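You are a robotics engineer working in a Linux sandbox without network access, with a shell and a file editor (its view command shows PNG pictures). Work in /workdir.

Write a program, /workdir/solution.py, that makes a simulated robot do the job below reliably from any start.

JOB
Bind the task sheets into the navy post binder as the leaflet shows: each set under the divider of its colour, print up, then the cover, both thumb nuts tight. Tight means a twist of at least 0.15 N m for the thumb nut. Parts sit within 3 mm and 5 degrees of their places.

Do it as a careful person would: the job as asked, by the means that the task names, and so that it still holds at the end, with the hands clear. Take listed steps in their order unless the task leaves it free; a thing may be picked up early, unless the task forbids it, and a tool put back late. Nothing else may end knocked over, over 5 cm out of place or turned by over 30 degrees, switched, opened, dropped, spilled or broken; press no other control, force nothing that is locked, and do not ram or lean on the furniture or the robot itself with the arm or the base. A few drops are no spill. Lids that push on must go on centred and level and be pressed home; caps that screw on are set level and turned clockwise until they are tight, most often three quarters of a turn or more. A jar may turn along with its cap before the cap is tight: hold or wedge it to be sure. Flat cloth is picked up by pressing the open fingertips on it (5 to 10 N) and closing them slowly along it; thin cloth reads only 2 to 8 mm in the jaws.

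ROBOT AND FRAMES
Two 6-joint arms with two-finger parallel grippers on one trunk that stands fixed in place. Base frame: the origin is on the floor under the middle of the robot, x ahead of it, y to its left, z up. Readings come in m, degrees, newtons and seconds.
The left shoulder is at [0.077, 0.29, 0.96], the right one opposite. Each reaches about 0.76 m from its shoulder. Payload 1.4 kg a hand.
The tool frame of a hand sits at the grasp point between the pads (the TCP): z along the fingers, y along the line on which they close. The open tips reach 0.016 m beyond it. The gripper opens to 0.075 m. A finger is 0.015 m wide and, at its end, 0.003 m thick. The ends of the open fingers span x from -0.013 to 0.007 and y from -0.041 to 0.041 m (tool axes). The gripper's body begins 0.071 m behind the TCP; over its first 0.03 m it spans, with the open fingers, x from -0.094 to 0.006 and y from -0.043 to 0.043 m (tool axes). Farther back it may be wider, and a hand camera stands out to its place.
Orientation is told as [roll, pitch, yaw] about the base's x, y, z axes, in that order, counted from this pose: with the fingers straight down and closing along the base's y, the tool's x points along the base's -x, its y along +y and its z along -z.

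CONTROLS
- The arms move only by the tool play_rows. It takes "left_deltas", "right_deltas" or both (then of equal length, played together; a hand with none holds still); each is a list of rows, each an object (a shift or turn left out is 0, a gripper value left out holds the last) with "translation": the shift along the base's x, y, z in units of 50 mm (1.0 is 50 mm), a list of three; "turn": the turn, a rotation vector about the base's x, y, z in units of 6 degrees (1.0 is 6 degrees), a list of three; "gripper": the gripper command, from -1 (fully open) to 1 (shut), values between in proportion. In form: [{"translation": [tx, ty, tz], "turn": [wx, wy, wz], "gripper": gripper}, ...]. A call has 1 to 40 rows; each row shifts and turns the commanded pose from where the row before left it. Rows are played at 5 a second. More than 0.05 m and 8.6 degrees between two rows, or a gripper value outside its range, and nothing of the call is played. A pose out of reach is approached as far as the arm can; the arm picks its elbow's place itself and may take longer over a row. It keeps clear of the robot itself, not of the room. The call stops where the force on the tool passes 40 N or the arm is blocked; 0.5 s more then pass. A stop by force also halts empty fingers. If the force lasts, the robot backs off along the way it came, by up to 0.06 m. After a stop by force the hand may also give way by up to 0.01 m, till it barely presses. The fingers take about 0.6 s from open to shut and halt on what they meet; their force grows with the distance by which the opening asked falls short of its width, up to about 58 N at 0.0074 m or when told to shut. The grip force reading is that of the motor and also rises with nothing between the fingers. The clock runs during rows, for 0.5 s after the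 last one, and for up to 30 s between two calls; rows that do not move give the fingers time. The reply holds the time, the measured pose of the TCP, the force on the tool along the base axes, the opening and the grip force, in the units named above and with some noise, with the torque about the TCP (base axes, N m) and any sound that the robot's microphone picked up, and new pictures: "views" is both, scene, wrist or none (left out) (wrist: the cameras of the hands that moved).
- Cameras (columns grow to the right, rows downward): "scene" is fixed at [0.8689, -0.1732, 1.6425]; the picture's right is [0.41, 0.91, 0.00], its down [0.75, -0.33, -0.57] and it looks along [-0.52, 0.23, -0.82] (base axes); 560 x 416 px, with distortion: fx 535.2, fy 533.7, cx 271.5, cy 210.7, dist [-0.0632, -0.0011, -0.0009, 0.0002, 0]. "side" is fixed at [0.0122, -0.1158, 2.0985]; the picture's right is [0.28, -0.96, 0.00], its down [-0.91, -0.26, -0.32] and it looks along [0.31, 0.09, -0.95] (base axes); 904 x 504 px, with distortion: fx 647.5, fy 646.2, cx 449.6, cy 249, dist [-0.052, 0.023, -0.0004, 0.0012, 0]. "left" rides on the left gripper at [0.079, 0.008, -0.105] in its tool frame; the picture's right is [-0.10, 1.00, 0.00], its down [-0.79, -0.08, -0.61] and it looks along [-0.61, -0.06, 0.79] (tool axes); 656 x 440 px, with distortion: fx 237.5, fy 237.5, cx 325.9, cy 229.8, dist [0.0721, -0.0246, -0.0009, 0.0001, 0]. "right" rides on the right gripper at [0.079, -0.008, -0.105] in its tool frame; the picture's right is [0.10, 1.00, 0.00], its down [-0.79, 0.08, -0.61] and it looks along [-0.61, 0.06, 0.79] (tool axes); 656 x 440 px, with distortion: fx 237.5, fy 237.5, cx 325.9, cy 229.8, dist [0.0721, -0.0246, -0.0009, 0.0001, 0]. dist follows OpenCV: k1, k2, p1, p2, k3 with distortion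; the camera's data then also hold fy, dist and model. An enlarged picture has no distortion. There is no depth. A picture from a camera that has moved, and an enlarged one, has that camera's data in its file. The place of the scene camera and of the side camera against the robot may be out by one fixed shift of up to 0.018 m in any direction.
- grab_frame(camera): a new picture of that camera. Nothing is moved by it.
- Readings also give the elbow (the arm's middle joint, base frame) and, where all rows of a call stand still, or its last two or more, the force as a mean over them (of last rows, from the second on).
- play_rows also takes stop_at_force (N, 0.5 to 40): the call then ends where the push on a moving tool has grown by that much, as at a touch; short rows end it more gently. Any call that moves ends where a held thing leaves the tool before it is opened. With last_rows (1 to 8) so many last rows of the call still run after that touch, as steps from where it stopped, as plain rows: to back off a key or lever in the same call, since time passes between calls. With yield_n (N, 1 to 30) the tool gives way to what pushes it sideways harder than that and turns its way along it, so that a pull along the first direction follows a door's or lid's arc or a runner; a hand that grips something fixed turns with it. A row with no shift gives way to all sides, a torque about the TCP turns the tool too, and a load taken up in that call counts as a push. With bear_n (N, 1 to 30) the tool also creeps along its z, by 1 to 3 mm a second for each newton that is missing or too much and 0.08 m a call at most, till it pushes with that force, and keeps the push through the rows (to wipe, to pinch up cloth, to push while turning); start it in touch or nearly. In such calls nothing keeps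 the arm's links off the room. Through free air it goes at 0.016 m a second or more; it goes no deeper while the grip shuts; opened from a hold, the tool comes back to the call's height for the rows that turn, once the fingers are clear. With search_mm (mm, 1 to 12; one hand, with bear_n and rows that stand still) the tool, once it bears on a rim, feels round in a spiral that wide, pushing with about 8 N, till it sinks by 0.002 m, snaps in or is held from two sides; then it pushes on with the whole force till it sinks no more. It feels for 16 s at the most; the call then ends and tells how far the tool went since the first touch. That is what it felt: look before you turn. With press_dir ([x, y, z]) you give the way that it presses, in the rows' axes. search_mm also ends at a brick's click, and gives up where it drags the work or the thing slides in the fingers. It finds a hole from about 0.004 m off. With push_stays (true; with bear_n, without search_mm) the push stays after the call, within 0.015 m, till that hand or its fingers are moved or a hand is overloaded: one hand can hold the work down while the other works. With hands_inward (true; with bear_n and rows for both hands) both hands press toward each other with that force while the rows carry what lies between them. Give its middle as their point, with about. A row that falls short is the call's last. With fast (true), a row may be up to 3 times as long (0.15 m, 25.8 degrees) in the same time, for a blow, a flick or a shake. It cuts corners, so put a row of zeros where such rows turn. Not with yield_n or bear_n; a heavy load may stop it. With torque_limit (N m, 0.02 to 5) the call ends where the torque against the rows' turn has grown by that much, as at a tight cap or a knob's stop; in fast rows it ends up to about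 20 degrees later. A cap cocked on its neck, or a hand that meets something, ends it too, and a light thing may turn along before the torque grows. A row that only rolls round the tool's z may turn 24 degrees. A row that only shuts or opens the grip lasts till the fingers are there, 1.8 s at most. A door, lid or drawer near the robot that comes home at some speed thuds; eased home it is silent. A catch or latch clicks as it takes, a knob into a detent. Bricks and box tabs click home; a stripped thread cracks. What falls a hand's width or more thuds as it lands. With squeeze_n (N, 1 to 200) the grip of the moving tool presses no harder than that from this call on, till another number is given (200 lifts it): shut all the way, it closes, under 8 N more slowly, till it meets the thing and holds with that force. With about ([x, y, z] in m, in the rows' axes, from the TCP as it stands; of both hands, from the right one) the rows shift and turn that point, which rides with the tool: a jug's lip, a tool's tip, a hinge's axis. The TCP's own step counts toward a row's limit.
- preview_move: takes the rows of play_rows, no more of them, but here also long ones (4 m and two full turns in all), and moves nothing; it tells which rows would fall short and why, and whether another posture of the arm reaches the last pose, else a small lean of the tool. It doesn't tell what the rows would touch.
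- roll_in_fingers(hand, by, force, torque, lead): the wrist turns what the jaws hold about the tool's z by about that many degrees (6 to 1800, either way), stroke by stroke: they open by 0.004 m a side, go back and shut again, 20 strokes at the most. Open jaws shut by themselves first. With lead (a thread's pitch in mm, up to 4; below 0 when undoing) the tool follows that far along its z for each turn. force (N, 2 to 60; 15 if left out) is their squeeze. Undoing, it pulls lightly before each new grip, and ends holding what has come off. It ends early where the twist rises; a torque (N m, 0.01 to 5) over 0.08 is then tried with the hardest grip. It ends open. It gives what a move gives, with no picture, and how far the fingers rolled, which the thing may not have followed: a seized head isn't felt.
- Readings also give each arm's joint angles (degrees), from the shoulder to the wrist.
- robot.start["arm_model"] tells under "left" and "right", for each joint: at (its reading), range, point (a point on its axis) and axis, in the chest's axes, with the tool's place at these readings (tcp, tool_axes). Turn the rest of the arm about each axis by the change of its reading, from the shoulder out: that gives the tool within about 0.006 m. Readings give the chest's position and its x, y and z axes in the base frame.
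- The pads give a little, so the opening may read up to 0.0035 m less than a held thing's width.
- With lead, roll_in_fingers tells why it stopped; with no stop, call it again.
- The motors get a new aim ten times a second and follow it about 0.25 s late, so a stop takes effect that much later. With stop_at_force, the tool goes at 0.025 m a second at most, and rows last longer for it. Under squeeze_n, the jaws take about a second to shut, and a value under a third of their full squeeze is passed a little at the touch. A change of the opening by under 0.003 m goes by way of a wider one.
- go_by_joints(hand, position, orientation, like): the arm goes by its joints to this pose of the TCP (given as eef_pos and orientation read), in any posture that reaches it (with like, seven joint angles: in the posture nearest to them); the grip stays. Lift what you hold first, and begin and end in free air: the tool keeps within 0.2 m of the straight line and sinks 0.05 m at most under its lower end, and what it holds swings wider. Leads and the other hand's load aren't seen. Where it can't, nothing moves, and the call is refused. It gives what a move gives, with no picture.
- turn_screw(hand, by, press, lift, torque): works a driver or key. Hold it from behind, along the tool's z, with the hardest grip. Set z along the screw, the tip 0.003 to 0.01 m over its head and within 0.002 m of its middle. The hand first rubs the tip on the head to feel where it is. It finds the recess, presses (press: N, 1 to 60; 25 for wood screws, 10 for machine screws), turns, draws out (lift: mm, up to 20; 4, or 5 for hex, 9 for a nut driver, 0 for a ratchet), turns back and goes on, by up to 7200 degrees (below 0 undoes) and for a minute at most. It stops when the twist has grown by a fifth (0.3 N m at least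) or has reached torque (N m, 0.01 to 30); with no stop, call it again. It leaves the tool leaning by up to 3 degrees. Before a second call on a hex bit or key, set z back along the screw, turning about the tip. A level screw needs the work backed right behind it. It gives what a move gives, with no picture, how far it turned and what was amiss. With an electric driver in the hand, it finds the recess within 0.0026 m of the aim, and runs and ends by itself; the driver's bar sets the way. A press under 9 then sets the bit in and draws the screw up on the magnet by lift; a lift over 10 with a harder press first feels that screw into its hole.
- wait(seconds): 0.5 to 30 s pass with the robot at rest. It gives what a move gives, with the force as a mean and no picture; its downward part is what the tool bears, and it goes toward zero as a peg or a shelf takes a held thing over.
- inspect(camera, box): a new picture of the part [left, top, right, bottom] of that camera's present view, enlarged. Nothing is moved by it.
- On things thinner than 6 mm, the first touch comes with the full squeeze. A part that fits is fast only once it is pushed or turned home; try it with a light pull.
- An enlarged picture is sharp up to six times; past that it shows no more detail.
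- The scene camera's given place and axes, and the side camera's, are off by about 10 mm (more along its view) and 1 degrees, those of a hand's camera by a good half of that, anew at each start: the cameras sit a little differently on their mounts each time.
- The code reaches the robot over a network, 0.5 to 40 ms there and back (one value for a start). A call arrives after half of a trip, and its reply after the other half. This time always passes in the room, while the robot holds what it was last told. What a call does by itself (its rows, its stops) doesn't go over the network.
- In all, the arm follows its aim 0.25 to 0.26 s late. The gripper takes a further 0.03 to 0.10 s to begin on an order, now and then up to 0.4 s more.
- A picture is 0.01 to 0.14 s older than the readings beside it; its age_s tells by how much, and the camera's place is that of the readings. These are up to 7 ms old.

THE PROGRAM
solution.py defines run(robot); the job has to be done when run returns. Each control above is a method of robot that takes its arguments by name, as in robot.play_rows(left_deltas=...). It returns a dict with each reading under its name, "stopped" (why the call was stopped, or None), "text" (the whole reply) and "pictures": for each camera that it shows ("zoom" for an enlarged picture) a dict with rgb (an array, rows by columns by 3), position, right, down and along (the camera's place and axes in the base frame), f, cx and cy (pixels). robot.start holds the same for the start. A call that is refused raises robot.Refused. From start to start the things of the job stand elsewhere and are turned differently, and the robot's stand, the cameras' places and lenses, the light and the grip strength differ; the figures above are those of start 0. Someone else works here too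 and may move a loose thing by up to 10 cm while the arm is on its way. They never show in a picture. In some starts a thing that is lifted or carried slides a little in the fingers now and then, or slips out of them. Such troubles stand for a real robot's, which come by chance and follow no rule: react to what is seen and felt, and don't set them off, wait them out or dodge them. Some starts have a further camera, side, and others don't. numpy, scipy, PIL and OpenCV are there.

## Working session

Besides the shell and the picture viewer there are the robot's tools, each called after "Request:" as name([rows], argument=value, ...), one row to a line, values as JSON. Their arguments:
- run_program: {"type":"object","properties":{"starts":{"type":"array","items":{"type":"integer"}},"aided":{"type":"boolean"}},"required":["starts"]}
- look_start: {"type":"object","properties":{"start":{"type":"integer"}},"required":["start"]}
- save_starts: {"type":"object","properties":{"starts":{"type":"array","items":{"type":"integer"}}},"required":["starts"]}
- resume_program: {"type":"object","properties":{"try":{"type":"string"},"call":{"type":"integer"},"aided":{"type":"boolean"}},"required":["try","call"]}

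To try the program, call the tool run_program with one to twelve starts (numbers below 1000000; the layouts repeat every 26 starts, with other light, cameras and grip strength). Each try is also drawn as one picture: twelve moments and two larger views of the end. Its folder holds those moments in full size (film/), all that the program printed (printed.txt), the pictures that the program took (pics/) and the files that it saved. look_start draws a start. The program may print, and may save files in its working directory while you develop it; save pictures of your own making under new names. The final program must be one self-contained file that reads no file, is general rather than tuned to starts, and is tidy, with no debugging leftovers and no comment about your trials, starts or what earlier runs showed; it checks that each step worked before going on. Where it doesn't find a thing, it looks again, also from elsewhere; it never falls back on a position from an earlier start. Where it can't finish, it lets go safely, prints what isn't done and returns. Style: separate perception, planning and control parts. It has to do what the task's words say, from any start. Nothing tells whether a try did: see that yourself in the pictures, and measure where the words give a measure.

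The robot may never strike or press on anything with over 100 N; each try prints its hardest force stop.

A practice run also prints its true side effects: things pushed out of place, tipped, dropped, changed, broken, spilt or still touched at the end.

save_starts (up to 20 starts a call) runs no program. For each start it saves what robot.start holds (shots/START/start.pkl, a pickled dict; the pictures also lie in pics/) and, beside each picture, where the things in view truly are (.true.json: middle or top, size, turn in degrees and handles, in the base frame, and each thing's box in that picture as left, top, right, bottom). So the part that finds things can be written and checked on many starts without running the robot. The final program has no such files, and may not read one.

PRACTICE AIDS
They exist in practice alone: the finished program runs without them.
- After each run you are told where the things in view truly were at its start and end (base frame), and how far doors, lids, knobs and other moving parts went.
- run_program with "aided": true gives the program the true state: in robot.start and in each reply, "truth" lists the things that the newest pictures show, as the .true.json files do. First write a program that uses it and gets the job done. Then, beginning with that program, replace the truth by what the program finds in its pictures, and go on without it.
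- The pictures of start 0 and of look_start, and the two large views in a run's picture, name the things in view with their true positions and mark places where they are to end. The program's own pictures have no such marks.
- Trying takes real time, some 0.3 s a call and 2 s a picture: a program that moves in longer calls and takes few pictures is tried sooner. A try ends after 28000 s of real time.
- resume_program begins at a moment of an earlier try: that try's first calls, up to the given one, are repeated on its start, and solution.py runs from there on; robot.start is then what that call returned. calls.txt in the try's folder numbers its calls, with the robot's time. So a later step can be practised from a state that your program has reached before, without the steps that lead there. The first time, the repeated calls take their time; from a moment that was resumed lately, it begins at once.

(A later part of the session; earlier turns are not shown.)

```bash
cd /workdir/dev; cat src/50_plan.py src/55_task.py
```

```text
# =============================================================================================
# Planning
# =============================================================================================

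JOINT_MARGIN = np.array([4, 4, 14, 4, 12, 4]) * DEG
TRANSIT_CLEARANCE = 20 * MM
ARM_GAP = 15 * MM       # the arms keep this much farther from each other than from things


def upright(x, y, z, yaw=0.0, tilt=0.0, lean=0.0):
    """A tool pose with the fingers down, tilted away from its camera's side, leant to the left, then turned."""
    return shift(x, y, z) @ turn(0, 0, yaw) @ turn(lean, 0, 0) @ FINGERS_DOWN @ turn(0, -tilt, 0)


class Room:
    """The free room of one arm, as the scene stands now. Joint angles are true ones."""

    def __init__(self, scene, hand, without=(), opening=None, empty=False, alone=False):
        self.arm = scene.belief.arms[hand]
        self.here = scene.belief.true_joints(hand)
        self.error = self.here - scene.belief.joints[hand]
        self.opening = scene.belief.opening[hand] if opening is None else opening
        self.load = None if empty else scene.load(hand)
        self.solids = scene.solids(without)
        self.other = None if alone else scene.balls(OTHER[hand])
        self.front, self.margin = scene.front, JOINT_MARGIN

    def slack(self, joints):
        return self.arm.slack(joints - self.error, self.margin)

    def clearance(self, joints):
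        centres, radii = arm_balls(self.arm, joints, self.opening, self.load)
        gap = np.min([(box_distance(centres, pose, box) - radii).min(-1) for pose, box in self.solids], 0)
        if self.other is not None:
            gap = np.minimum(gap, ball_gap(centres, radii, *self.other) - ARM_GAP)
        if self.load is not None:
            load = centres[..., -len(self.load):, :]
            apart = np.linalg.norm(load[..., None, :] - centres[..., None, :6, :], axis=-1)
            over_desk = load[..., 0].mean(-1) - self.front - 0.01
            gap = np.minimum(gap, np.minimum((apart - radii[:6]).min((-1, -2)), over_desk))
        return gap

    def reach(self, pose, near=None, clearance=None):
        """Joint angles for a tool pose, or None if it is out of reach or has less than that clearance."""
        joints = self.arm.solve(pose, near)
        if joints is None or self.slack(joints) < 0 or (clearance is not None and self.clearance(joints) < clearance):
            return None
        return joints

    def hand_clearance(self, pose):
        balls = hand_balls(self.opening)
        return min((box_distance(move(pose, balls[:, :3]), *solid) - balls[:, 3]).min() for solid in self.solids)

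    def visit(self, poses, near=None, partly=False):
        """Joint angles for poses that lie near each other; None, or those of the first ones, if one is out of reach."""
        path = []
        for pose in poses:
            near = self.reach(pose, near)
            if near is None:
                return np.array(path) if partly else None
            path.append(near)

    def ease(self, poses):
        """From 1 up if the arm is at ease at all these poses in the air, below zero if one cannot be had."""
        path = self.visit(poses)
        if path is None:
            return -1.0
        return min(self.slack(path).min() / (12 * DEG), (self.clearance(path).min() - 0.015) / 0.025)

    def extent(self, poses, clearance, near=None):
        """How many of a run of poses the arm gets through, and from 0 to 1 how far it keeps from its limits."""
        path = self.visit(poses, near, partly=True)
        count = int(np.argmax(np.r_[self.clearance(path) < clearance, True])) if len(path) else 0
        return count, min(1.0, self.slack(path[:count]).min() / (10 * DEG)) if count else 0.0

    def line(self, poses, near=None, clearance=None):
        """Joint angles along straight ways through poses, or None."""
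        path = [self.reach(poses[0], near)]
        for start, end in zip(poses, poses[1:]):
            step = to_step(inverse(start) @ end)
            count = int(max(np.linalg.norm(step[:3]) / 0.012, np.linalg.norm(step[3:]) / (5 * DEG))) + 1
            for i in range(1, count + 1):
                if path[-1] is not None:
                    path.append(self.reach(between(start, end, i / count), path[-1]))
        if path[-1] is None or (clearance is not None and self.clearance(np.array(path)).min() < clearance):
            return None

    def route(self, goal):
        """A way through free air to the goal's joint angles: straight if it can be, else by random trees."""
        ends = np.array([self.here, goal])
        at_ends, slack = self.clearance(ends) - 2 * MM, min(0.0, self.slack(ends).min() - 1e-3)

        def free(a, b):
            steps = np.linspace(a, b, int(np.abs(b - a).max() / (2 * DEG)) + 2)
            for part in (steps[::-4], steps):
                eased = (at_ends + 0.06 * np.linalg.norm(part[:, None] - ends, axis=2)).min(1)
                if (self.clearance(part) < np.minimum(TRANSIT_CLEARANCE, eased)).any():
                    return False
            return self.slack(b) >= slack

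        if free(*ends):
            return ends
        rng = np.random.default_rng(0)
        trees = [[(ends[0], None)], [(ends[1], None)]]
        for attempt in range(1500):
            aim = ends[0] + rng.random() * (ends[1] - ends[0]) + rng.normal(size=6) * rng.uniform(8, 35) * DEG
            own, other = trees[attempt % 2], trees[1 - attempt % 2]
            parent = min(own, key=lambda node: np.linalg.norm(node[0] - aim))
            step = aim - parent[0]
            joints = parent[0] + step * min(1.0, 25 * DEG / np.linalg.norm(step))
            if not free(parent[0], joints):
                continue
            own.append((joints, parent))
            partner = min(other, key=lambda node: np.linalg.norm(node[0] - joints))
            if free(joints, partner[0]):
                path = branch(own[-1])[::-1] + branch(partner)
                return shortened(path if attempt % 2 == 0 else path[::-1], free)
        raise Trouble("no free way for the arm")


def ball_gap(centres, radii, other_centres, other_radii):
    squares = (np.square(centres).sum(-1)[..., None] + np.square(other_centres).sum(-1)
               - 2 * centres @ other_centres.T)
    return (np.sqrt(np.maximum(squares, 0)) - radii[:, None] - other_radii).min((-1, -2))


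def branch(node):
    return [node[0]] + (branch(node[1]) if node[1] else [])


def shortened(path, free):
    for _ in range(2):
        points = [a + (b - a) * share for a, b in zip(path, path[1:]) for share in (0, 0.5)] + [path[-1]]
        path, at = [points[0]], 0
        while at < len(points) - 1:
            at = next((i for i in range(len(points) - 1, at + 1, -1) if free(points[at], points[i])), at + 1)
            path.append(points[at])


GAZE = unit(np.array([0.0, -0.32, 1.0]))     # in a hand camera's frame: clear of the fingers


def viewpoints(scene, hand, point, distance=0.27, yaws=(0, -25, 25, -50, 50, -75, 75), tilts=(0, 12, 24, 36)):
    """Joint angles, the likeliest first, at which a hand's camera has a point in view above the fingers."""
    room = Room(scene, hand)
    in_tool = move(scene.pose(f"{hand} camera", hand), distance * GAZE)
    for yaw, tilt in sorted(itertools.product(yaws, tilts), key=lambda pair: abs(pair[0] - yaws[0]) + 2 * pair[1]):
        joints = room.reach(upright(*point, yaw * DEG, tilt * DEG) @ shift(*-in_tool), clearance=TRANSIT_CLEARANCE)
        if joints is not None:
            yield joints


SHEET_OPENING = 0.016
SHEET_PITCH = 8 * DEG      # the fore edge rides higher than the holes, for the gripper's body to clear the desk


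def edge_grasp(sheet, hand, along, tilt, rolled=False, depth=0.006):
    """A tool's pose in a sheet's frame: the right hand's on the fore edge, the left hand's on the spine."""
    edge = shift(sheet.fore, 0, 0) if hand == "right" else shift(sheet.spine, 0, 0) @ turn(0, 0, np.pi)
    square = frame(np.array([[0.0, 0.0, -1.0], [-1.0, 0.0, 0.0], [0.0, 1.0, 0.0]]))
    return edge @ shift(-depth, along, 0) @ square @ turn(0, -tilt, 0) @ turn(0, 0, np.pi * rolled)


def edge_grasps(sheet, hand, depth=0.006):
    places = ((-0.04, 30), (0.0, 0), (0.04, -30), (0.0, 30), (0.0, -30), (-0.06, 45), (0.06, -45))
    return [edge_grasp(sheet, hand, along, tilt * DEG, rolled, depth) for along, tilt in places for rolled in (False, True)]


def filing_grasp(sheet):
    return edge_grasps(sheet, "right")[0]


def sheet_exit(scene, hand):
    """Tool poses that take a sheet that has just been gripped up to where it is free of the sorter."""
    room, tool, sorter = Room(scene, hand, alone=True), scene.pose(hand), scene.pose("sorter")
    first = shift(0, 0, 0.04) @ tool
    ways = grid([0.05, 0.08, 0.12, 0.16, 0.18, 0.2], [0.0, 0.03, 0.06, 0.09], np.array([0, -10, -20, 10]) * DEG)
    for up, back, swing in sorted(ways, key=lambda way: way[0] + way[1] + 0.15 * abs(way[2])):
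        end = shift(*tool[:3, 3] + [0, 0, up] - back * sorter[:3, 0]) @ turn(*swing * sorter[:3, 1]) @ frame(tool[:3, :3])
        joints = room.reach(end, room.here, TRANSIT_CLEARANCE)
        if joints is None:
            continue
        load = move(end, room.load[:, :3]) + np.array([0.03, 0.06, 0.09])[:, None, None] * sorter[:3, 1]
        if (min(box_distance(load, *solid).min() for solid in room.solids) > TRANSIT_CLEARANCE
                and room.line([first, end], room.here) is not None):
            return first, end
    return (first,)


def over_posts(height, back=0.0):
    """A carried sheet's pose in the binder's frame, with its holes so high over the desk."""
    return shift(back, 0, height) @ turn(0, -SHEET_PITCH, 0)


def filing_ease(room, binder):
    """Below zero if the right arm cannot lay sheets into a binder that stands so."""
    ease, joints = np.inf, None
    for sheet, height, back in ((SHEETS[0], 0.028, 0), (SHEETS[-1], 0.028, 0.05), (SHEETS[0], 0.07, 0.04)):
        joints = room.arm.solve(binder @ over_posts(height, back) @ filing_grasp(sheet), joints)
        if joints is None:
            return -1.0
        ease = min(ease, room.slack(joints) / (10 * DEG), (room.clearance(joints) - 0.008) / 0.025)
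    return ease


def filing_room(scene):
    return Room(scene, "right", without=("desk", "binder"), opening=0.01, empty=True, alone=True)


def binder_suits(scene):
    binder = scene.pose("binder")
    return filing_ease(filing_room(scene), binder) > 0.1 and plate_gap(scene, [binder @ PLATE_MIDDLE])[0] > 0


def plate_gap(scene, middles):
    """For poses of the plate's middle: its least distance from the things on the desk and from the desk's edge."""
    half = (PLATE[1] - PLATE[0]) / 2
    rim = np.array([p for p in grid(np.linspace(-1, 1, 12), np.linspace(-1, 1, 15), [1.0]) if np.abs(p[:2]).max() == 1])
    points = np.array([move(pose, rim * half) for pose in middles])
    gaps = [box_distance(points, *solid).min(1) for solid in scene.solids(without=("desk", "binder"))]
    return np.min(gaps + [np.array([pose[0, 3] for pose in middles]) - scene.front - 0.08], 0)


def desk_steps(stops):
    """Short steps (x, y, yaw) from stop to stop."""
    return [a + (b - a) * share for a, b in zip(stops, stops[1:])
            for share in np.linspace(0, 1, int(np.linalg.norm((b - a) * [1, 1, 0.12]) / 0.015) + 2)[1:]]


def binder_way(scene):
    """Poses along which the binder's middle gets to a place that suits the right arm."""
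    start, room = scene.pose("binder") @ PLATE_MIDDLE, filing_room(scene)
    middle = (scene.front + scene.back) / 2
    places = []
    for x, y, yaw in grid(middle + np.array([-0.04, -0.02, 0, 0.02]), np.arange(0.26, 0.47, 0.04),
                          np.arange(-120, -59, 15) * DEG):
        place = on_desk(x, y, yaw)
        ease = min(filing_ease(room, place @ inverse(PLATE_MIDDLE)), (plate_gap(scene, [place])[0] - 0.01) / 0.02, 1)
        places.append((ease - 0.1 * abs(wrap(yaw - yaw_of(start))) - abs(x - middle) - 0.5 * abs(y - 0.38), place))
    ease, goal = max(places, key=lambda pair: pair[0])
    ways = []
    for x, y, laps in grid(middle + np.array([-0.05, -0.025, 0]), np.arange(0.2, 0.47, 0.05), [0, 1]):
        angle = wrap(yaw_of(goal) - yaw_of(start))
        angle -= laps * np.sign(angle) * 2 * np.pi
        for early, late in ((0, 1), (0.5, 0.5), (0, 0.5)):
            stops = np.array([[*start[:2, 3], 0], [x, y, early * angle], [x, y, late * angle], [*goal[:2, 3], angle]])
            way = [on_desk(sx, sy, yaw_of(start) + yaw) for sx, sy, yaw in desk_steps(stops)]
            ways.append((len(way) + 400 * np.maximum(0, 0.012 - plate_gap(scene, way)).sum(), way))
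    return min(ways, key=lambda pair: pair[0])[1]


POST_OPENING = 0.026


def post_stroke(scene, way):
    """The grasp of a post, in the binder's frame, that gets farthest along a way, and how many steps it gets."""
    room, binder = Room(scene, "left", without=("desk", "binder"), opening=POST_OPENING), scene.pose("binder")
    strokes = []
    for post, yaw, tilt in itertools.product(POSTS, np.arange(-120, 121, 20) * DEG, np.array([0, 15, 30]) * DEG):
        height = min(stack_top(scene.bound) + 0.008 + 0.008 * np.sin(tilt), POST_TOP - 0.006)
        pose = upright(*move(binder, post + [0, 0, height]), yaw, tilt) @ shift(0, 0, -TIP_Z)
        joints = room.reach(pose, clearance=0.008)
        if joints is None or room.reach(shift(0, 0, 0.07) @ pose, joints, 0.008) is None:
            continue
        grasp = inverse(binder) @ pose
        steps, ease = room.extent([middle @ inverse(PLATE_MIDDLE) @ grasp for middle in way], 0.008, joints)
        if steps:
            strokes.append((steps + ease - tilt / (10 * DEG), grasp, steps))
    return max(strokes, key=lambda stroke: stroke[0])[1:] if strokes else (None, 0)


@dataclass
class Pick:
    """How a hand takes a fallen sheet by an edge. The poses are the tool's, in the sheet's frame."""
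    hand: str
    grasp: np.ndarray
    opening: float
    beside: np.ndarray
    under: np.ndarray      # the lower finger is under the edge
    raised: np.ndarray     # the sheet has been hinged up to the slope of the fingers


def hook(sheet, hand, grasp, dip):
    """A pick with the fingers sloping against the sheet by an angle: above zero from the side of its print."""
    near, far, out = (sheet.fore, sheet.spine, 1) if hand == "right" else (sheet.spine, sheet.fore, -1)
    hinge = shift(far, 0, 0) @ turn(0, -out * dip, 0) @ shift(-far, 0, 0)
    opening, edge = SHEET_OPENING + 0.03 * abs(np.sin(dip)), np.array([near, 0, 0])
    lift = np.sign(dip) * ((opening - sheet.thickness) / 2 - 0.004) * hinge[:3, 2]
    under = shift(*edge - move(hinge, edge) + lift) @ hinge @ grasp
    return Pick(hand, grasp, opening, shift(out * 0.05, 0, 0) @ under, under, hinge @ grasp)


def edge_pick(scene, sheet):
    """The best pick of a fallen sheet, or None if no finger fits under its long edges."""
    pose, picks = scene.pose(sheet.name), []
    for hand, depth, dip in itertools.product(HANDS, (0.006, -0.002), np.array([0, 12, 24, 36]) * DEG):
        room = Room(scene, hand, without=[sheet.name], alone=True)
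        for index, grasp in enumerate(edge_grasps(sheet, hand, depth)):
            pick = hook(sheet, hand, grasp, dip * np.sign(pose[2, 2]))
            room.opening = pick.opening
            if room.hand_clearance(pose @ pick.under) < 1.5 * MM:
                continue
            path = room.visit([pose @ pick.beside, pose @ pick.under, shift(0, 0, 0.04) @ pose @ pick.raised])
            if path is not None and (gaps := room.clearance(path)).min() > 1.5 * MM:
                ease = min(room.slack(path).min() / (8 * DEG), gaps[1] / 0.006, gaps[[0, 2]].min() / 0.012, 1)
                picks.append((ease + 60 * depth - dip - 0.03 * index + 0.5 * (hand == "right" and index == 0), pick))
    return max(picks, key=lambda pair: pair[0])[1] if picks else None


PINCH_CORNER = 0.005     # x of the fingertips' square corner, in the tool's frame
PINCH_SQUEEZE = 15       # N; a harder grip rides up out of the hole
SPINE_HEIGHT = 0.047


def face_up(pose):
    """The frame of a lying sheet, turned over about its x if the print is down."""
    return pose if pose[2, 2] > 0 else pose @ turn(np.pi, 0, 0)


def pinch_width(sheet):
    return sheet.half_length - POSTS[1, 1] - HOLE_RADIUS


def hole_pinch(sheet, post, way):
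    """A tool's pose on a lying sheet: one fingertip's corner at the top of a hole, the other past the short edge."""
    side = np.sign(POSTS[post, 1])
    lean = turn(-side * (sheet.thickness - 1.5 * MM) / 2 / pinch_width(sheet), 0, 0)
    return (shift(*POSTS[post] + [0, 0, sheet.thickness / 2]) @ lean @ upright(0, 0, 0, (1 - way) * np.pi / 2, 35 * DEG)
            @ shift(-PINCH_CORNER, side * way * (pinch_width(sheet) / 2 + 0.005), -TIP_Z))


def prop_way(scene, sheet):
    """Poses along which a lying sheet is drawn, with its spine raised, until that overhangs the posts."""
    binder = scene.pose("binder")
    start = inverse(binder) @ face_up(scene.pose(sheet.name)) @ sheet.middle
    turning = max(start[0, 3], PLATE[1][0] + 0.13) if abs(yaw_of(start)) > 50 * DEG else start[0, 3]
    goal = sheet.middle[0, 3] - sheet.spine - 0.04
    stops = np.array([[*start[:2, 3], yaw_of(start)], [turning, 0, yaw_of(start)], [turning, 0, 0], [goal, 0, 0]])
    if abs(yaw_of(start)) <= 50 * DEG:
        stops = np.array([stops[0], [(turning + goal) / 2, 0, 0], stops[-1]])
    raised = inverse(sheet.middle) @ shift(0, 0, SPINE_HEIGHT) @ turn(0, 12 * DEG, 0)
    return [binder @ shift(x, y, 0) @ turn(0, 0, yaw) @ raised for x, y, yaw in [stops[0], *desk_steps(stops)]]


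def pinch_stroke(scene, sheet, way):
    """The hole pinch that gets farthest along a way, and how many steps it gets."""
    room = Room(scene, "left", without=("desk", "binder", sheet.name), opening=FULL_OPENING, alone=True)
    lies, strokes = face_up(scene.pose(sheet.name)), []
    for post, side in itertools.product((0, 1), (1, -1)):
        grasp = hole_pinch(sheet, post, side)
        steps, ease = room.extent([lies @ grasp] + [pose @ grasp for pose in way], 0.006)
        if steps > 2:
            strokes.append((steps + ease, grasp, steps - 1))
    return max(strokes, key=lambda stroke: stroke[0])[1:] if strokes else (None, 0)


HANDOVER_OPENING = 0.034


def meeting(scene, sheet, giver):
    """A pose in the air at which a carried sheet can change hands, and the grasp of the hand that takes it."""
    taker, held, best = OTHER[giver], scene.pose(giver, sheet.name), (0, None, None)
    giving = Room(scene, giver, alone=True)
    taking = Room(scene, taker, opening=HANDOVER_OPENING, alone=True)
    grasps = [filing_grasp(sheet)] if taker == "right" else edge_grasps(sheet, "left")[:6]
    places = grid([0.34, 0.4], [0.2, 0.1, 0.0], [0.92, 1.0, 1.06], np.array([-90, -70, -110]) * DEG, [0, np.pi])
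    for x, y, z, yaw, roll in places:
        pose = shift(x, y, z) @ turn(0, 0, yaw) @ turn(roll, 0, 0) @ inverse(sheet.middle)
        cost = z - DESK_Z + abs(y - 0.2)
        given = min(1.0, giving.ease([pose @ held, pose @ held @ shift(0, 0, -0.05)]))
        for grasp in grasps if given - cost > best[0] else ():
            ease = min(given, taking.ease([pose @ grasp, pose @ grasp @ shift(0, 0, -0.07)]))
            if ease - cost > best[0]:
                best = (ease - cost, pose, grasp)
    if best[1] is None:
        raise Trouble(f"there is no place to hand the {sheet.name} over")
    return best[1:]


NUT_OPENING = 0.042
STROKE_OPENING = 0.035
NUT_APPROACH = 0.05
STROKE_TILT = np.arctan(ROLL_AXIS_X / WRIST_Z)     # the wrist stands still over the nut while the hand turns


def nut_grasp(yaw, tilt=0.0):
    """The tool's pose in a nut's frame, with the fingertips a little past the middle of its wheel."""
    return upright(0, 0, (NUT_HEIGHT - NUT_WHEEL) / 2, yaw, tilt) @ shift(0, 0, 0.0035 - TIP_Z)


def nut_ease(room, pose):
    """Below zero if a hand cannot come down to a tool pose at a nut."""
    joints = room.reach(shift(0, 0, 0.006) @ pose)
    above = None if joints is None else room.reach(pose @ shift(0, 0, -NUT_APPROACH), joints)
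    if above is None:
        return -1.0
    path = np.linspace(joints, above, 4)
    return min(1.0, (room.clearance(path).min() - 0.002) / 0.005, room.slack(path).min() / (8 * DEG))


def fit_to_screw(grasp):
    """Whether a nut that is held so can be set on a post in view of the hand's camera."""
    return grasp[2, 2] < -0.8 and grasp[2, 0] < 0.15 and abs(grasp[2, 1]) < 0.2


def nut_pick(scene, name):
    """The hand that is to take a nut and its grasp, or None."""
    nut, picks = scene.pose(name), []
    for hand in HANDS:
        room = Room(scene, hand, without=[name], opening=NUT_OPENING, alone=True)
        for yaw, tilt in grid(np.arange(0, 360, 15) * DEG, np.array([0, 15, 30, 45, -20, -40]) * DEG):
            grasp = nut_grasp(yaw, tilt)
            pose = nut @ grasp
            if pose[2, 2] < -0.65 and abs(pose[2, 1]) < 0.25 and (ease := nut_ease(room, pose)) > -0.6:
                direct = hand == "left" and fit_to_screw(grasp) and ease > 0
                handy = STROKE_TILT if hand == "left" else 30 * DEG
                awkward = 2 * abs(tilt - handy) + 0.1 * abs(yaw_of(pose @ FINGERS_DOWN))
                picks.append((ease + 4 * min(ease, 0) + 2 * direct - awkward, hand, grasp))
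    return max(picks, key=lambda pick: pick[0])[1:] if picks else None


def nut_stop(scene, hand, name):
    """A level, free place for a carried nut to be set down, from which the left hand can take it squarely."""
    room, grasp = Room(scene, hand, opening=NUT_OPENING, empty=True, alone=True), scene.pose(hand, name)
    left = Room(scene, "left", opening=NUT_OPENING, empty=True, alone=True)
    around = grid([-0.018, 0, 0.018], [-0.018, 0, 0.018], [0.004])
    solids, stops = scene.solids(without=["desk"]), []
    for x, y in grid(scene.front + np.geomspace(0.02, 0.15, 8), np.arange(-0.09, 0.25, 0.03)):
        foot = np.array([x, y, scene.support([x, y, 0])])
        if (foot[2] > DESK_Z + 0.01 or any(scene.support(foot + offset) != foot[2] for offset in around)
                or min(box_distance(foot + around, *solid).min() for solid in solids) < 0.002):
            continue
        lies = shift(*foot) @ shift(0, 0, NUT_HEIGHT / 2)
        onward = max(nut_ease(left, lies @ nut_grasp(yaw * DEG, STROKE_TILT)) for yaw in (-60, -20, 20))
        for yaw in np.arange(-20, 101, 30) * DEG * (1 if hand == "right" else -1) if onward > 0 else ():
            place = lies @ turn(0, 0, yaw - yaw_of(grasp @ FINGERS_DOWN))
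            ease = min(onward, nut_ease(room, place @ grasp))
            if ease > 0:
                stops.append((ease + min(x - scene.front, 0.06) / 0.05 - 30 * (foot[2] - DESK_Z), place))
    if not stops:
        raise Trouble("there is no place to set a nut down")
    return max(stops, key=lambda stop: stop[0])[1]


def nut_on_post(post, height):
    """A nut's pose in the binder's frame, with its foot so high over a post's tip."""
    return shift(*POSTS[post]) @ shift(0, 0, POST_TOP + NUT_HEIGHT / 2 + height)


def nut_stroke(scene, name, nut, grasp, longest):
    """Angles about a nut's axis, falling, through which the left hand can turn it."""
    room = Room(scene, "left", without=("binder", "desk", name), opening=NUT_OPENING, empty=True)
    angles = np.arange(180, -180, -10) * DEG - yaw_of(nut @ grasp @ FINGERS_DOWN)
    runs, joints = [[]], None
    for angle in angles:
        joints = room.reach(nut @ turn(0, 0, angle) @ grasp, joints, clearance=0.012)
        if joints is None:
            runs.append([])
        else:
            runs[-1].append(angle)
    run = max(runs, key=len)
    if len(run) < 5:
        raise Trouble("the left hand has no room to turn the thumb nut")
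    spare = max(0, len(run) - 1 - round(longest / (10 * DEG)))
    return run[spare // 2:len(run) - (spare + 1) // 2]
```

```bash
cd /workdir/dev; cat src/60_ctl.py; sed -n 1,330p src/70_job.py
```

```text
# =============================================================================================
# Control
# =============================================================================================

ROW_SHIFT, ROW_TURN = 0.05, 6 * DEG     # the units of play_rows


class Hand:
    """Moves one arm to where the belief says it truly has to be."""

    def __init__(self, robot, scene, name):
        self.robot, self.scene, self.name = robot, scene, name
        self.belief, self.arm = scene.belief, scene.belief.arms[name]
        self.command = self.belief.joints[name].copy()   # the pose last commanded, as joint angles

    @property
    def pose(self):
        return self.belief.pose(self.name)

    @property
    def opening(self):
        return self.belief.opening[self.name]

    def room(self, **options):
        return Room(self.scene, self.name, **options)

    def play(self, rows, **options):
        """Returns why the rows were stopped, or None."""
        reply = self.robot.play_rows(**{f"{self.name}_deltas": rows}, **options)
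        self.belief.take_readings(reply)
        if reply["stopped"]:
            self.rebase()
            load = self.scene.held[self.name]
            if load and "left the tool" in reply["stopped"]:
                self.scene.held[self.name] = None
                self.belief.hang(load, None, spread(0.05, 30 * DEG))
                raise Slipped(f"the {load} slipped out of the fingers")
        return reply["stopped"]

    def rebase(self):
        self.command = self.belief.joints[self.name].copy()

    def follow(self, path, speed, keep_corners=False, **options):
        """Play a way in true joint angles, keeping the command's present lead. Returns why it stopped, or None."""
        motors = np.array([self.belief.joints[self.name]] + [self.belief.motor_joints(self.name, at) for at in path])
        poses = self.arm.forward(motors)
        steps = np.array([to_step(inverse(a) @ b) for a, b in zip(poses, poses[1:])])
        counts = 1e-6 + np.max([np.linalg.norm(steps[:, :3], axis=1) / (speed / 5),
                                np.linalg.norm(steps[:, 3:], axis=1) / (7.5 * DEG),
                                np.abs(np.diff(motors, axis=0)).max(1) / (speed * 25 * DEG)], 0)
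        marks = np.r_[0, np.cumsum(np.ceil(counts) if keep_corners else counts)]
        samples = np.linspace(0, marks[-1], int(np.ceil(marks[-1])) + 1)
        commands = self.command - motors[0] + np.array([np.interp(samples, marks, joint) for joint in motors.T]).T
        poses = self.arm.forward(commands)
        rows = [{"translation": ((b[:3, 3] - a[:3, 3]) / ROW_SHIFT).tolist(),
                 "turn": (Rotation.from_matrix(b[:3, :3] @ a[:3, :3].T).as_rotvec() / ROW_TURN).tolist()}
                for a, b in zip(poses, poses[1:])]
        self.command = commands[-1]
        for first in range(0, len(rows), 40):
            stopped = self.play(rows[first:first + 40], **options)
            if stopped:
                return stopped
        return None

    def travel(self, goal, path=None):
        """Go through free air to true joint angles."""
        stopped = self.follow((self.room().route(goal) if path is None else path)[1:], 0.18, keep_corners=True)
        if stopped or np.linalg.norm(self.pose[:3, 3] - self.arm.forward(goal)[:3, 3]) > 0.02:
            raise Trouble(f"the {self.name} arm did not get through: {stopped or 'it fell short'}")

    def go_to(self, pose):
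        joints = self.room().reach(pose)
        if joints is None:
            raise Trouble(f"a pose is out of the {self.name} arm's reach")
        self.travel(joints)

    def try_slide(self, *poses, speed=0.06, **options):
        """Go straight through tool poses. Returns why it was stopped, or None."""
        room = self.room(alone=True)
        room.margin = np.full(6, 0.5 * DEG)
        path = room.line([self.pose, *poses], room.here)
        if path is None:
            raise Trouble(f"a pose is out of the {self.name} arm's reach")
        return self.follow(path[1:], speed, **options)

    def slide(self, *poses, speed=0.06):
        stopped = self.try_slide(*poses, speed=speed)
        if stopped:
            raise Trouble(f"the {self.name} hand was {stopped}")

    def rise(self, height):
        """Go straight up, as far toward that height as the arm reaches."""
        for share in (1.0, 0.6, 0.3):
            if self.room(alone=True).reach(shift(0, 0, share * height) @ self.pose) is not None:
                return self.slide(shift(0, 0, share * height) @ self.pose, speed=0.08)

    def settle(self, pose, point=(0.0, 0.0, TIP_Z), within=0.5 * MM, tries=4):
        """Work off the lag of the joints until a point of the tool is where the pose puts it."""
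        for _ in range(tries):
            miss = np.linalg.norm(move(self.pose, point) - move(pose, point))
            if miss < within and np.linalg.norm(to_step(inverse(pose) @ self.pose)[3:]) < 0.6 * DEG:
                return
            self.slide(pose)

    def open(self, opening):
        self.scene.held[self.name] = None
        if abs(self.opening - opening) > 1.5 * MM:
            self.play([{"gripper": float(np.clip(1 - 2 * opening / FULL_OPENING, -1, 1))}])

    def shut(self, thinnest=-1.0, thickest=1.0, squeeze=200):
        """Grip, as hard as the hand can unless told otherwise, and tell if what is between the fingers is that thick."""
        self.play([{"gripper": 1.0}], squeeze_n=squeeze)
        return thinnest < self.opening < thickest

    def carry(self, name, sigmas):
        self.belief.hang(name, self.name, sigmas)
        self.scene.held[self.name] = name


# =============================================================================================
# The job
# =============================================================================================

REST = {"left": upright(0.32, 0.60, 1.03, tilt=30 * DEG), "right": upright(0.30, -0.44, 1.03, tilt=30 * DEG)}
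TIGHTENING = 0.23   # N m at which a stroke ends; the job asks for 0.15


class Job:
    def __init__(self, robot):
        self.scene = Scene(robot.start)
        self.belief = self.scene.belief
        self.eyes = Eyes(robot, self.scene)
        self.hands = {name: Hand(robot, self.scene, name) for name in HANDS}
        self.left, self.right = self.hands["left"], self.hands["right"]
        self.tight = set()    # posts whose nut is tight

    def do(self):
        self.persist(self.survey)
        for sheet in SHEETS:
            self.persist(self.bind_sheet, sheet, tries=6)
        self.rest(self.right)
        for post in (1, 0):
            self.persist(self.fasten, post, tries=6)
        self.persist(self.fasten, 1)

    def persist(self, step, *arguments, tries=3):
        for left in reversed(range(tries)):
            try:
                return step(*arguments)
            except Trouble as trouble:
                if not left:
                    raise
                print(f"Trying again: {trouble}.")
                self.back_off()

    def back_off(self):
        for hand in self.hands.values():
            if hand.room().clearance(hand.room().here) < TRANSIT_CLEARANCE:
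                if not self.scene.held[hand.name]:
                    hand.open(hand.opening + 0.012)
                with suppress(Trouble):
                    hand.rise(0.04)

    def undone(self):
        return ([f"the {sheet.name} is not bound" for sheet in SHEETS[self.scene.bound:]]
                + [f"the nut of post {post + 1} is not tight" for post in (0, 1) if post not in self.tight])

    def finish(self):
        for hand in self.hands.values():
            with suppress(Trouble):
                hand.rise(0.05)
            with suppress(Trouble):
                self.rest(hand)

    # ----- looking -----

    def rest(self, hand):
        if np.linalg.norm((hand.pose - REST[hand.name])[:3, 3]) > 0.02:
            hand.go_to(REST[hand.name])

    def look_at(self, hand, point, **options):
        """Bring a hand's camera to bear on a point, and tell if that could be done."""
        for joints in itertools.islice(viewpoints(self.scene, hand.name, point, **options), 3):
            try:
                path = hand.room().route(joints)
            except Trouble:
                continue
            hand.travel(joints, path)
            return True
        return False

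    def find(self, hand, name):
        """Look for the sorter or the binder: from here, where the fixed cameras see it, then along the desk."""
        see = self.eyes.find_sorter if name == "sorter" else self.eyes.find_binder
        if see(hand.name):
            return
        side = 1 if hand is self.left else -1
        for yaw, y in ((0, 0.2), (30, 0.4), (-30, 0.0), (15, 0.3)):
            hint = self.eyes.hint(name)
            point = np.array([0.42, side * y, DESK_Z]) if hint is None else hint
            if self.look_at(hand, point, distance=0.34, yaws=(yaw, yaw / 2, 0, -yaw)) and see(hand.name):
                return
        raise Trouble(f"the {name} is not to be found")

    def see_binder(self, *details):
        """Measure the binder with the left camera; if it is not where it was, find it and return False."""
        if self.eyes.binder("left", self.eyes.look("left", *details)):
            return True
        self.find(self.left, "binder")
        return False

    def survey(self):
        scene, eyes = self.scene, self.eyes
        for hand in HANDS:
            eyes.fingers(hand)
        self.find(self.left, "sorter")
        self.find(self.left, "binder")
        spans = []
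        for yaw in (-40, 40):
            self.look_at(self.left, (scene.pose("binder") @ PLATE_MIDDLE)[:3, 3], yaws=(yaw, yaw / 2, 0))
            pictures = eyes.look("left", eyes.round_posts(0.02))
            if not eyes.binder("left", pictures):
                raise Trouble("the binder is not where it was")
            eyes.sorter("left", pictures[:1])
            spans.append(eyes.desk("left", pictures[0]))
            fronts, backs = ([span[i] for span in spans if span[i] is not None] for i in (0, 1))
            scene.front = max(fronts, default=scene.pose("sorter")[0, 3] + SORTER_BASE[0][0] - 0.03)
            scene.back = min(backs, default=scene.pose("sorter")[0, 3] + SORTER_BASE[1][0] + 0.03)
            list(eyes.find_nuts("left", pictures[0], tries=2))
        eyes.fingers("left")
        for yaw in (0, 40):
            self.look_at(self.right, scene.pose("sorter")[:3, 3] + [0, -0.05, 0.1], yaws=(yaw, yaw / 2, 0))
            if not eyes.sorter("right", eyes.look("right")):
                self.find(self.right, "sorter")
        eyes.fingers("right")

    # ----- the binder -----

    def turn_binder(self):
        """Take the binder by a post and slide it to where the right hand can lay sheets into it."""
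        hand, scene = self.left, self.scene
        if not scene.held["right"]:
            self.rest(self.right)
        way = binder_way(scene)
        while way:
            grasp, steps = post_stroke(scene, way)
            if grasp is None:
                raise Trouble("the binder's posts are out of reach")
            hand.open(POST_OPENING)
            hand.go_to(shift(0, 0, 0.07) @ scene.pose("binder") @ grasp)
            for height in (0.035, 0.0):
                if not self.see_binder():
                    return
                hand.slide(shift(0, 0, height) @ scene.pose("binder") @ grasp)
            hand.settle(scene.pose("binder") @ grasp, within=1 * MM)
            if not hand.shut(2 * MM, 6.5 * MM):
                hand.open(POST_OPENING)
                hand.rise(0.07)
                self.find(hand, "binder")
                raise Trouble("the fingers missed the post")
            held = inverse(PLATE_MIDDLE) @ grasp
            stopped = hand.try_slide(*[shift(0, 0, 1.5 * MM) @ middle @ held for middle in way[:steps]], speed=0.1)
            binder = hand.pose @ inverse(grasp)
            self.belief.place("binder", on_desk(*binder[:2, 3], yaw_of(binder)), lying(0.008, 6 * DEG))
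            hand.open(POST_OPENING)
            hand.rise(0.07)
            self.look_at(hand, (scene.pose("binder") @ PLATE_MIDDLE)[:3, 3])
            if not self.see_binder() or stopped:
                return
            way = way[steps:]

    def watch_posts(self):
        """See to it that the binder suits the right hand and that the left camera looks at its posts."""
        scene = self.scene
        for _ in range(6):
            if not binder_suits(scene):
                self.turn_binder()
                continue
            posts = move(scene.pose("binder"), [0.02, 0.01, 0.03])
            if np.linalg.norm(move(self.eyes.place_of("left"), 0.3 * GAZE) - posts) < 0.025:
                return
            if self.look_at(self.left, posts, distance=0.3):
                self.see_binder(self.eyes.round_posts())
        raise Trouble("the binder does not get to a place where it can be filled")

    # ----- the sheets -----

    def bind_sheet(self, sheet):
        scene = self.scene
        if scene.bound > SHEETS.index(sheet):
            return self.flatten(sheet)
        if not scene.held["right"]:
            if sheet not in scene.filed:
                self.find_sheet(sheet)
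            self.watch_posts()
            self.take_sheet(sheet)
        self.watch_posts()
        self.present_sheet(sheet)
        self.thread(sheet)
        self.release_sheet(sheet)
        self.flatten(sheet)

    def find_sheet(self, sheet):
        """Find a sheet that has fallen."""
        hand, scene = self.right, self.scene
        hand.open(SHEET_OPENING)
        self.belief.place(sheet.name, sheet.in_sorter, IN_SLOT + spread((2 * MM, 0.02, 2 * MM), 2 * DEG), "sorter")
        scene.filed.append(sheet)
        self.look_at(hand, move(scene.pose(sheet.name), [0.1, 0, 0]))
        if not self.eyes.sheet("right", sheet, self.eyes.look("right"), share=0.6):
            scene.filed.remove(sheet)
            for camera in self.eyes.fixed + ["left"]:
                self.eyes.look(camera)
            raise RuntimeError(f"the {sheet.name} is lost")

    def take_sheet(self, sheet):
        hand, scene = self.right, self.scene
        grasp = filing_grasp(sheet)
        hand.open(SHEET_OPENING)
        hand.go_to(shift(0, 0, 0.055) @ scene.pose(sheet.name) @ grasp)
        pictures = self.eyes.look("right")
        if not self.eyes.sorter("right", pictures):
            self.find(hand, "sorter")
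            raise Trouble("the sorter is not where it was")
        self.eyes.sheet("right", sheet, pictures, share=0.6)
        hand.slide(shift(0, 0, 0.03) @ scene.pose(sheet.name) @ grasp)
        hand.slide(scene.pose(sheet.name) @ grasp)
        hand.settle(scene.pose(sheet.name) @ grasp, within=1.5 * MM)
        if not hand.shut(sheet.thickness - 1.7 * MM, sheet.thickness + 1.5 * MM):
            scene.filed.remove(sheet)
            raise Trouble(f"the fingers missed the {sheet.name}")
        hand.carry(sheet.name, spread((2 * MM, 2 * MM, 1 * MM), 2 * DEG))
        scene.filed.remove(sheet)
        hand.slide(*sheet_exit(scene, "right"), speed=0.09)

    def present_sheet(self, sheet):
        """Bring the carried sheet under the left camera, and see how it sits in the fingers."""
        hand, scene = self.right, self.scene
        hand.go_to(scene.pose("binder") @ over_posts(0.065, 0.035) @ scene.pose("right", sheet.name))
        pictures = self.eyes.look("left", self.eyes.round_posts(0.035))
        for _ in range(3):
            self.belief.loosen(sheet.name, spread((7 * MM, 7 * MM, 0.5 * MM), (1 * DEG, 1 * DEG, 5 * DEG)))
            if self.eyes.sheet("left", sheet, pictures):
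                break
        else:
            raise Trouble(f"the {sheet.name} is not seen in the hand")
        if not self.eyes.binder("left", pictures):
            self.find(self.left, "binder")
            raise Trouble("the binder is not where it was")

    def hole_miss(self, sheet):
        """Where the lower rims of a sheet's holes are from the posts' tips, in the binder's axes."""
        holes = move(self.scene.pose(sheet.name, "binder"), POSTS - [0, 0, sheet.thickness / 2])
        return holes - POSTS - [0, 0, POST_TOP]

    def steer(self, sheet, height, gain=1.0):
        """Move the carried sheet's holes toward a place so high over the posts' tips."""
        aim = self.scene.pose("binder") @ over_posts(POST_TOP + sheet.thickness / 2 + height)
        self.right.slide(between(self.right.pose, aim @ self.scene.pose("right", sheet.name), gain))

    def see_holes(self, sheet):
        pictures = self.eyes.look("left", self.eyes.round_posts())
        for sigma in (0.7 * MM, 5 * MM):
            self.belief.loosen(sheet.name, spread((sigma, sigma, 0.7 * MM), (0.3 * DEG, 0.3 * DEG, sigma / 0.08)))
            if self.eyes.sheet("left", sheet, pictures):
                return pictures
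        raise Trouble(f"the {sheet.name} is not seen in the hand")

    def thread(self, sheet):
        """Lower the carried sheet in small steps until both posts are through its holes."""
        for attempt in range(4):
            self.steer(sheet, 0.010)
            pictures = self.see_holes(sheet)
            if attempt:
                self.belief.loosen("binder", spread((1.5 * MM, 1.5 * MM, 0), (0, 0, 1 * DEG)))
                if not self.eyes.binder("left", pictures):
                    break
            pressed = 0
            for _ in range(26):
                miss = self.hole_miss(sheet)
                aside, height = np.linalg.norm(miss[:, :2], axis=1).max(), miss[:, 2].mean()
                if height < -5.5 * MM or pressed > 9:
                    break
                sink = height > 4 * MM or aside < 0.9 * MM or height < -2 * MM
                pressed += bool(sink and height < 1.5 * MM)
                self.steer(sheet, height - 3 * MM * sink, gain=0.75)
            self.see_holes(sheet)
            miss = self.hole_miss(sheet)
            if miss[:, 2].max() < -2.5 * MM and np.abs(miss[:, :2]).max() < 4 * MM:
                return
            self.right.rise(0.012 + 0.004 * pressed)
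        raise Trouble(f"the {sheet.name} does not go onto the posts")

    def release_sheet(self, sheet):
        hand, scene = self.right, self.scene
        hand.open(sheet.thickness + 0.008)
        self.belief.place(sheet.name, bound_pose(scene.bound), spread(1 * MM, 1 * DEG), "binder")
        self.belief.loosen("binder", spread((2 * MM, 2 * MM, 0), (0, 0, 1 * DEG)))
        scene.bound += 1
        hand.slide(shift(*scene.pose("binder")[:3, :3] @ [0.05, 0, 0.004]) @ hand.pose, speed=0.04)
        hand.rise(0.03)

    def flatten(self, sheet):
        """See that the last sheet lies flat on the posts, and press it down if it hangs."""
        scene, place = self.scene, bound_pose(self.scene.bound - 1)
        for attempt in range(4):
            self.watch_posts()
            pictures = self.eyes.look("left", self.eyes.round_posts())
            self.belief.place(sheet.name, place, spread((1 * MM, 1 * MM, 6 * MM), (1 * DEG, 3 * DEG, 1 * DEG)), "binder")
            seen = self.eyes.top_sheet("left", pictures)
            self.eyes.posts("left", pictures) if sheet is SHEETS[-1] else self.eyes.binder("left", pictures)
            miss = move(scene.pose(sheet.name, "binder"), POSTS) - move(place, POSTS)
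            if not seen:
                self.find(self.left, "binder")
            elif np.abs(miss[:, :2]).max() < 3 * MM and miss[:, 2].mean() < (3.2 + attempt) * MM:
                return self.belief.place(sheet.name, place, spread((0.5 * MM, 0.5 * MM, 0.3 * MM), 0.2 * DEG), "binder")
            else:
                self.press_stack()
        raise Trouble(f"the {sheet.name} does not lie flat on the posts")

    def press_stack(self):
        """Press the sheets down between the posts with the left fingertips, and rub them off any ledge."""
        hand, scene = self.left, self.scene
        self.rest(self.right)
        hand.shut()
        binder, room = scene.pose("binder"), hand.room(without=("binder", "desk"))
        spot = move(binder, [0.003, 0.0, stack_top(scene.bound) - 0.003])
        poses = (upright(*spot, yaw * DEG, tilt * DEG) @ shift(0, 0, -TIP_Z) for tilt in (0, 15) for yaw in (0, 30, -30))
        pose = next((pose for pose in poses if room.reach(pose, clearance=0.01) is not None), None)
        if pose is None:
            raise Trouble("the left hand has no room at the posts")
        hand.go_to(shift(0, 0, 0.05) @ pose)
        rub = [shift(*binder[:3, :3] @ [x, y, 0] * 0.007) @ pose for x, y in ((0, 0), (-1, 0), (0, 1), (0, -1), (1, 0))]
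        hand.slide(*rub, pose, speed=0.03)
        hand.rise(0.05)
        hand.open(NUT_OPENING)
        self.belief.loosen("binder", spread((4 * MM, 4 * MM, 0), (0, 0, 3 * DEG)))

    # ----- a sheet that has slid or fallen -----

    def prop_sheet(self, sheet):
        """Pinch a sheet that lies flat between a hole and its short edge, and draw its spine onto the posts' tips."""
        hand, scene, eyes = self.left, self.scene, self.eyes
        grasp, steps = pinch_stroke(scene, sheet, prop_way(scene, sheet))
        if grasp is None:
            raise Trouble(f"the {sheet.name} lies out of reach")

        def tool(height):
            return face_up(scene.pose(sheet.name)) @ shift(0, 0, height) @ grasp
```

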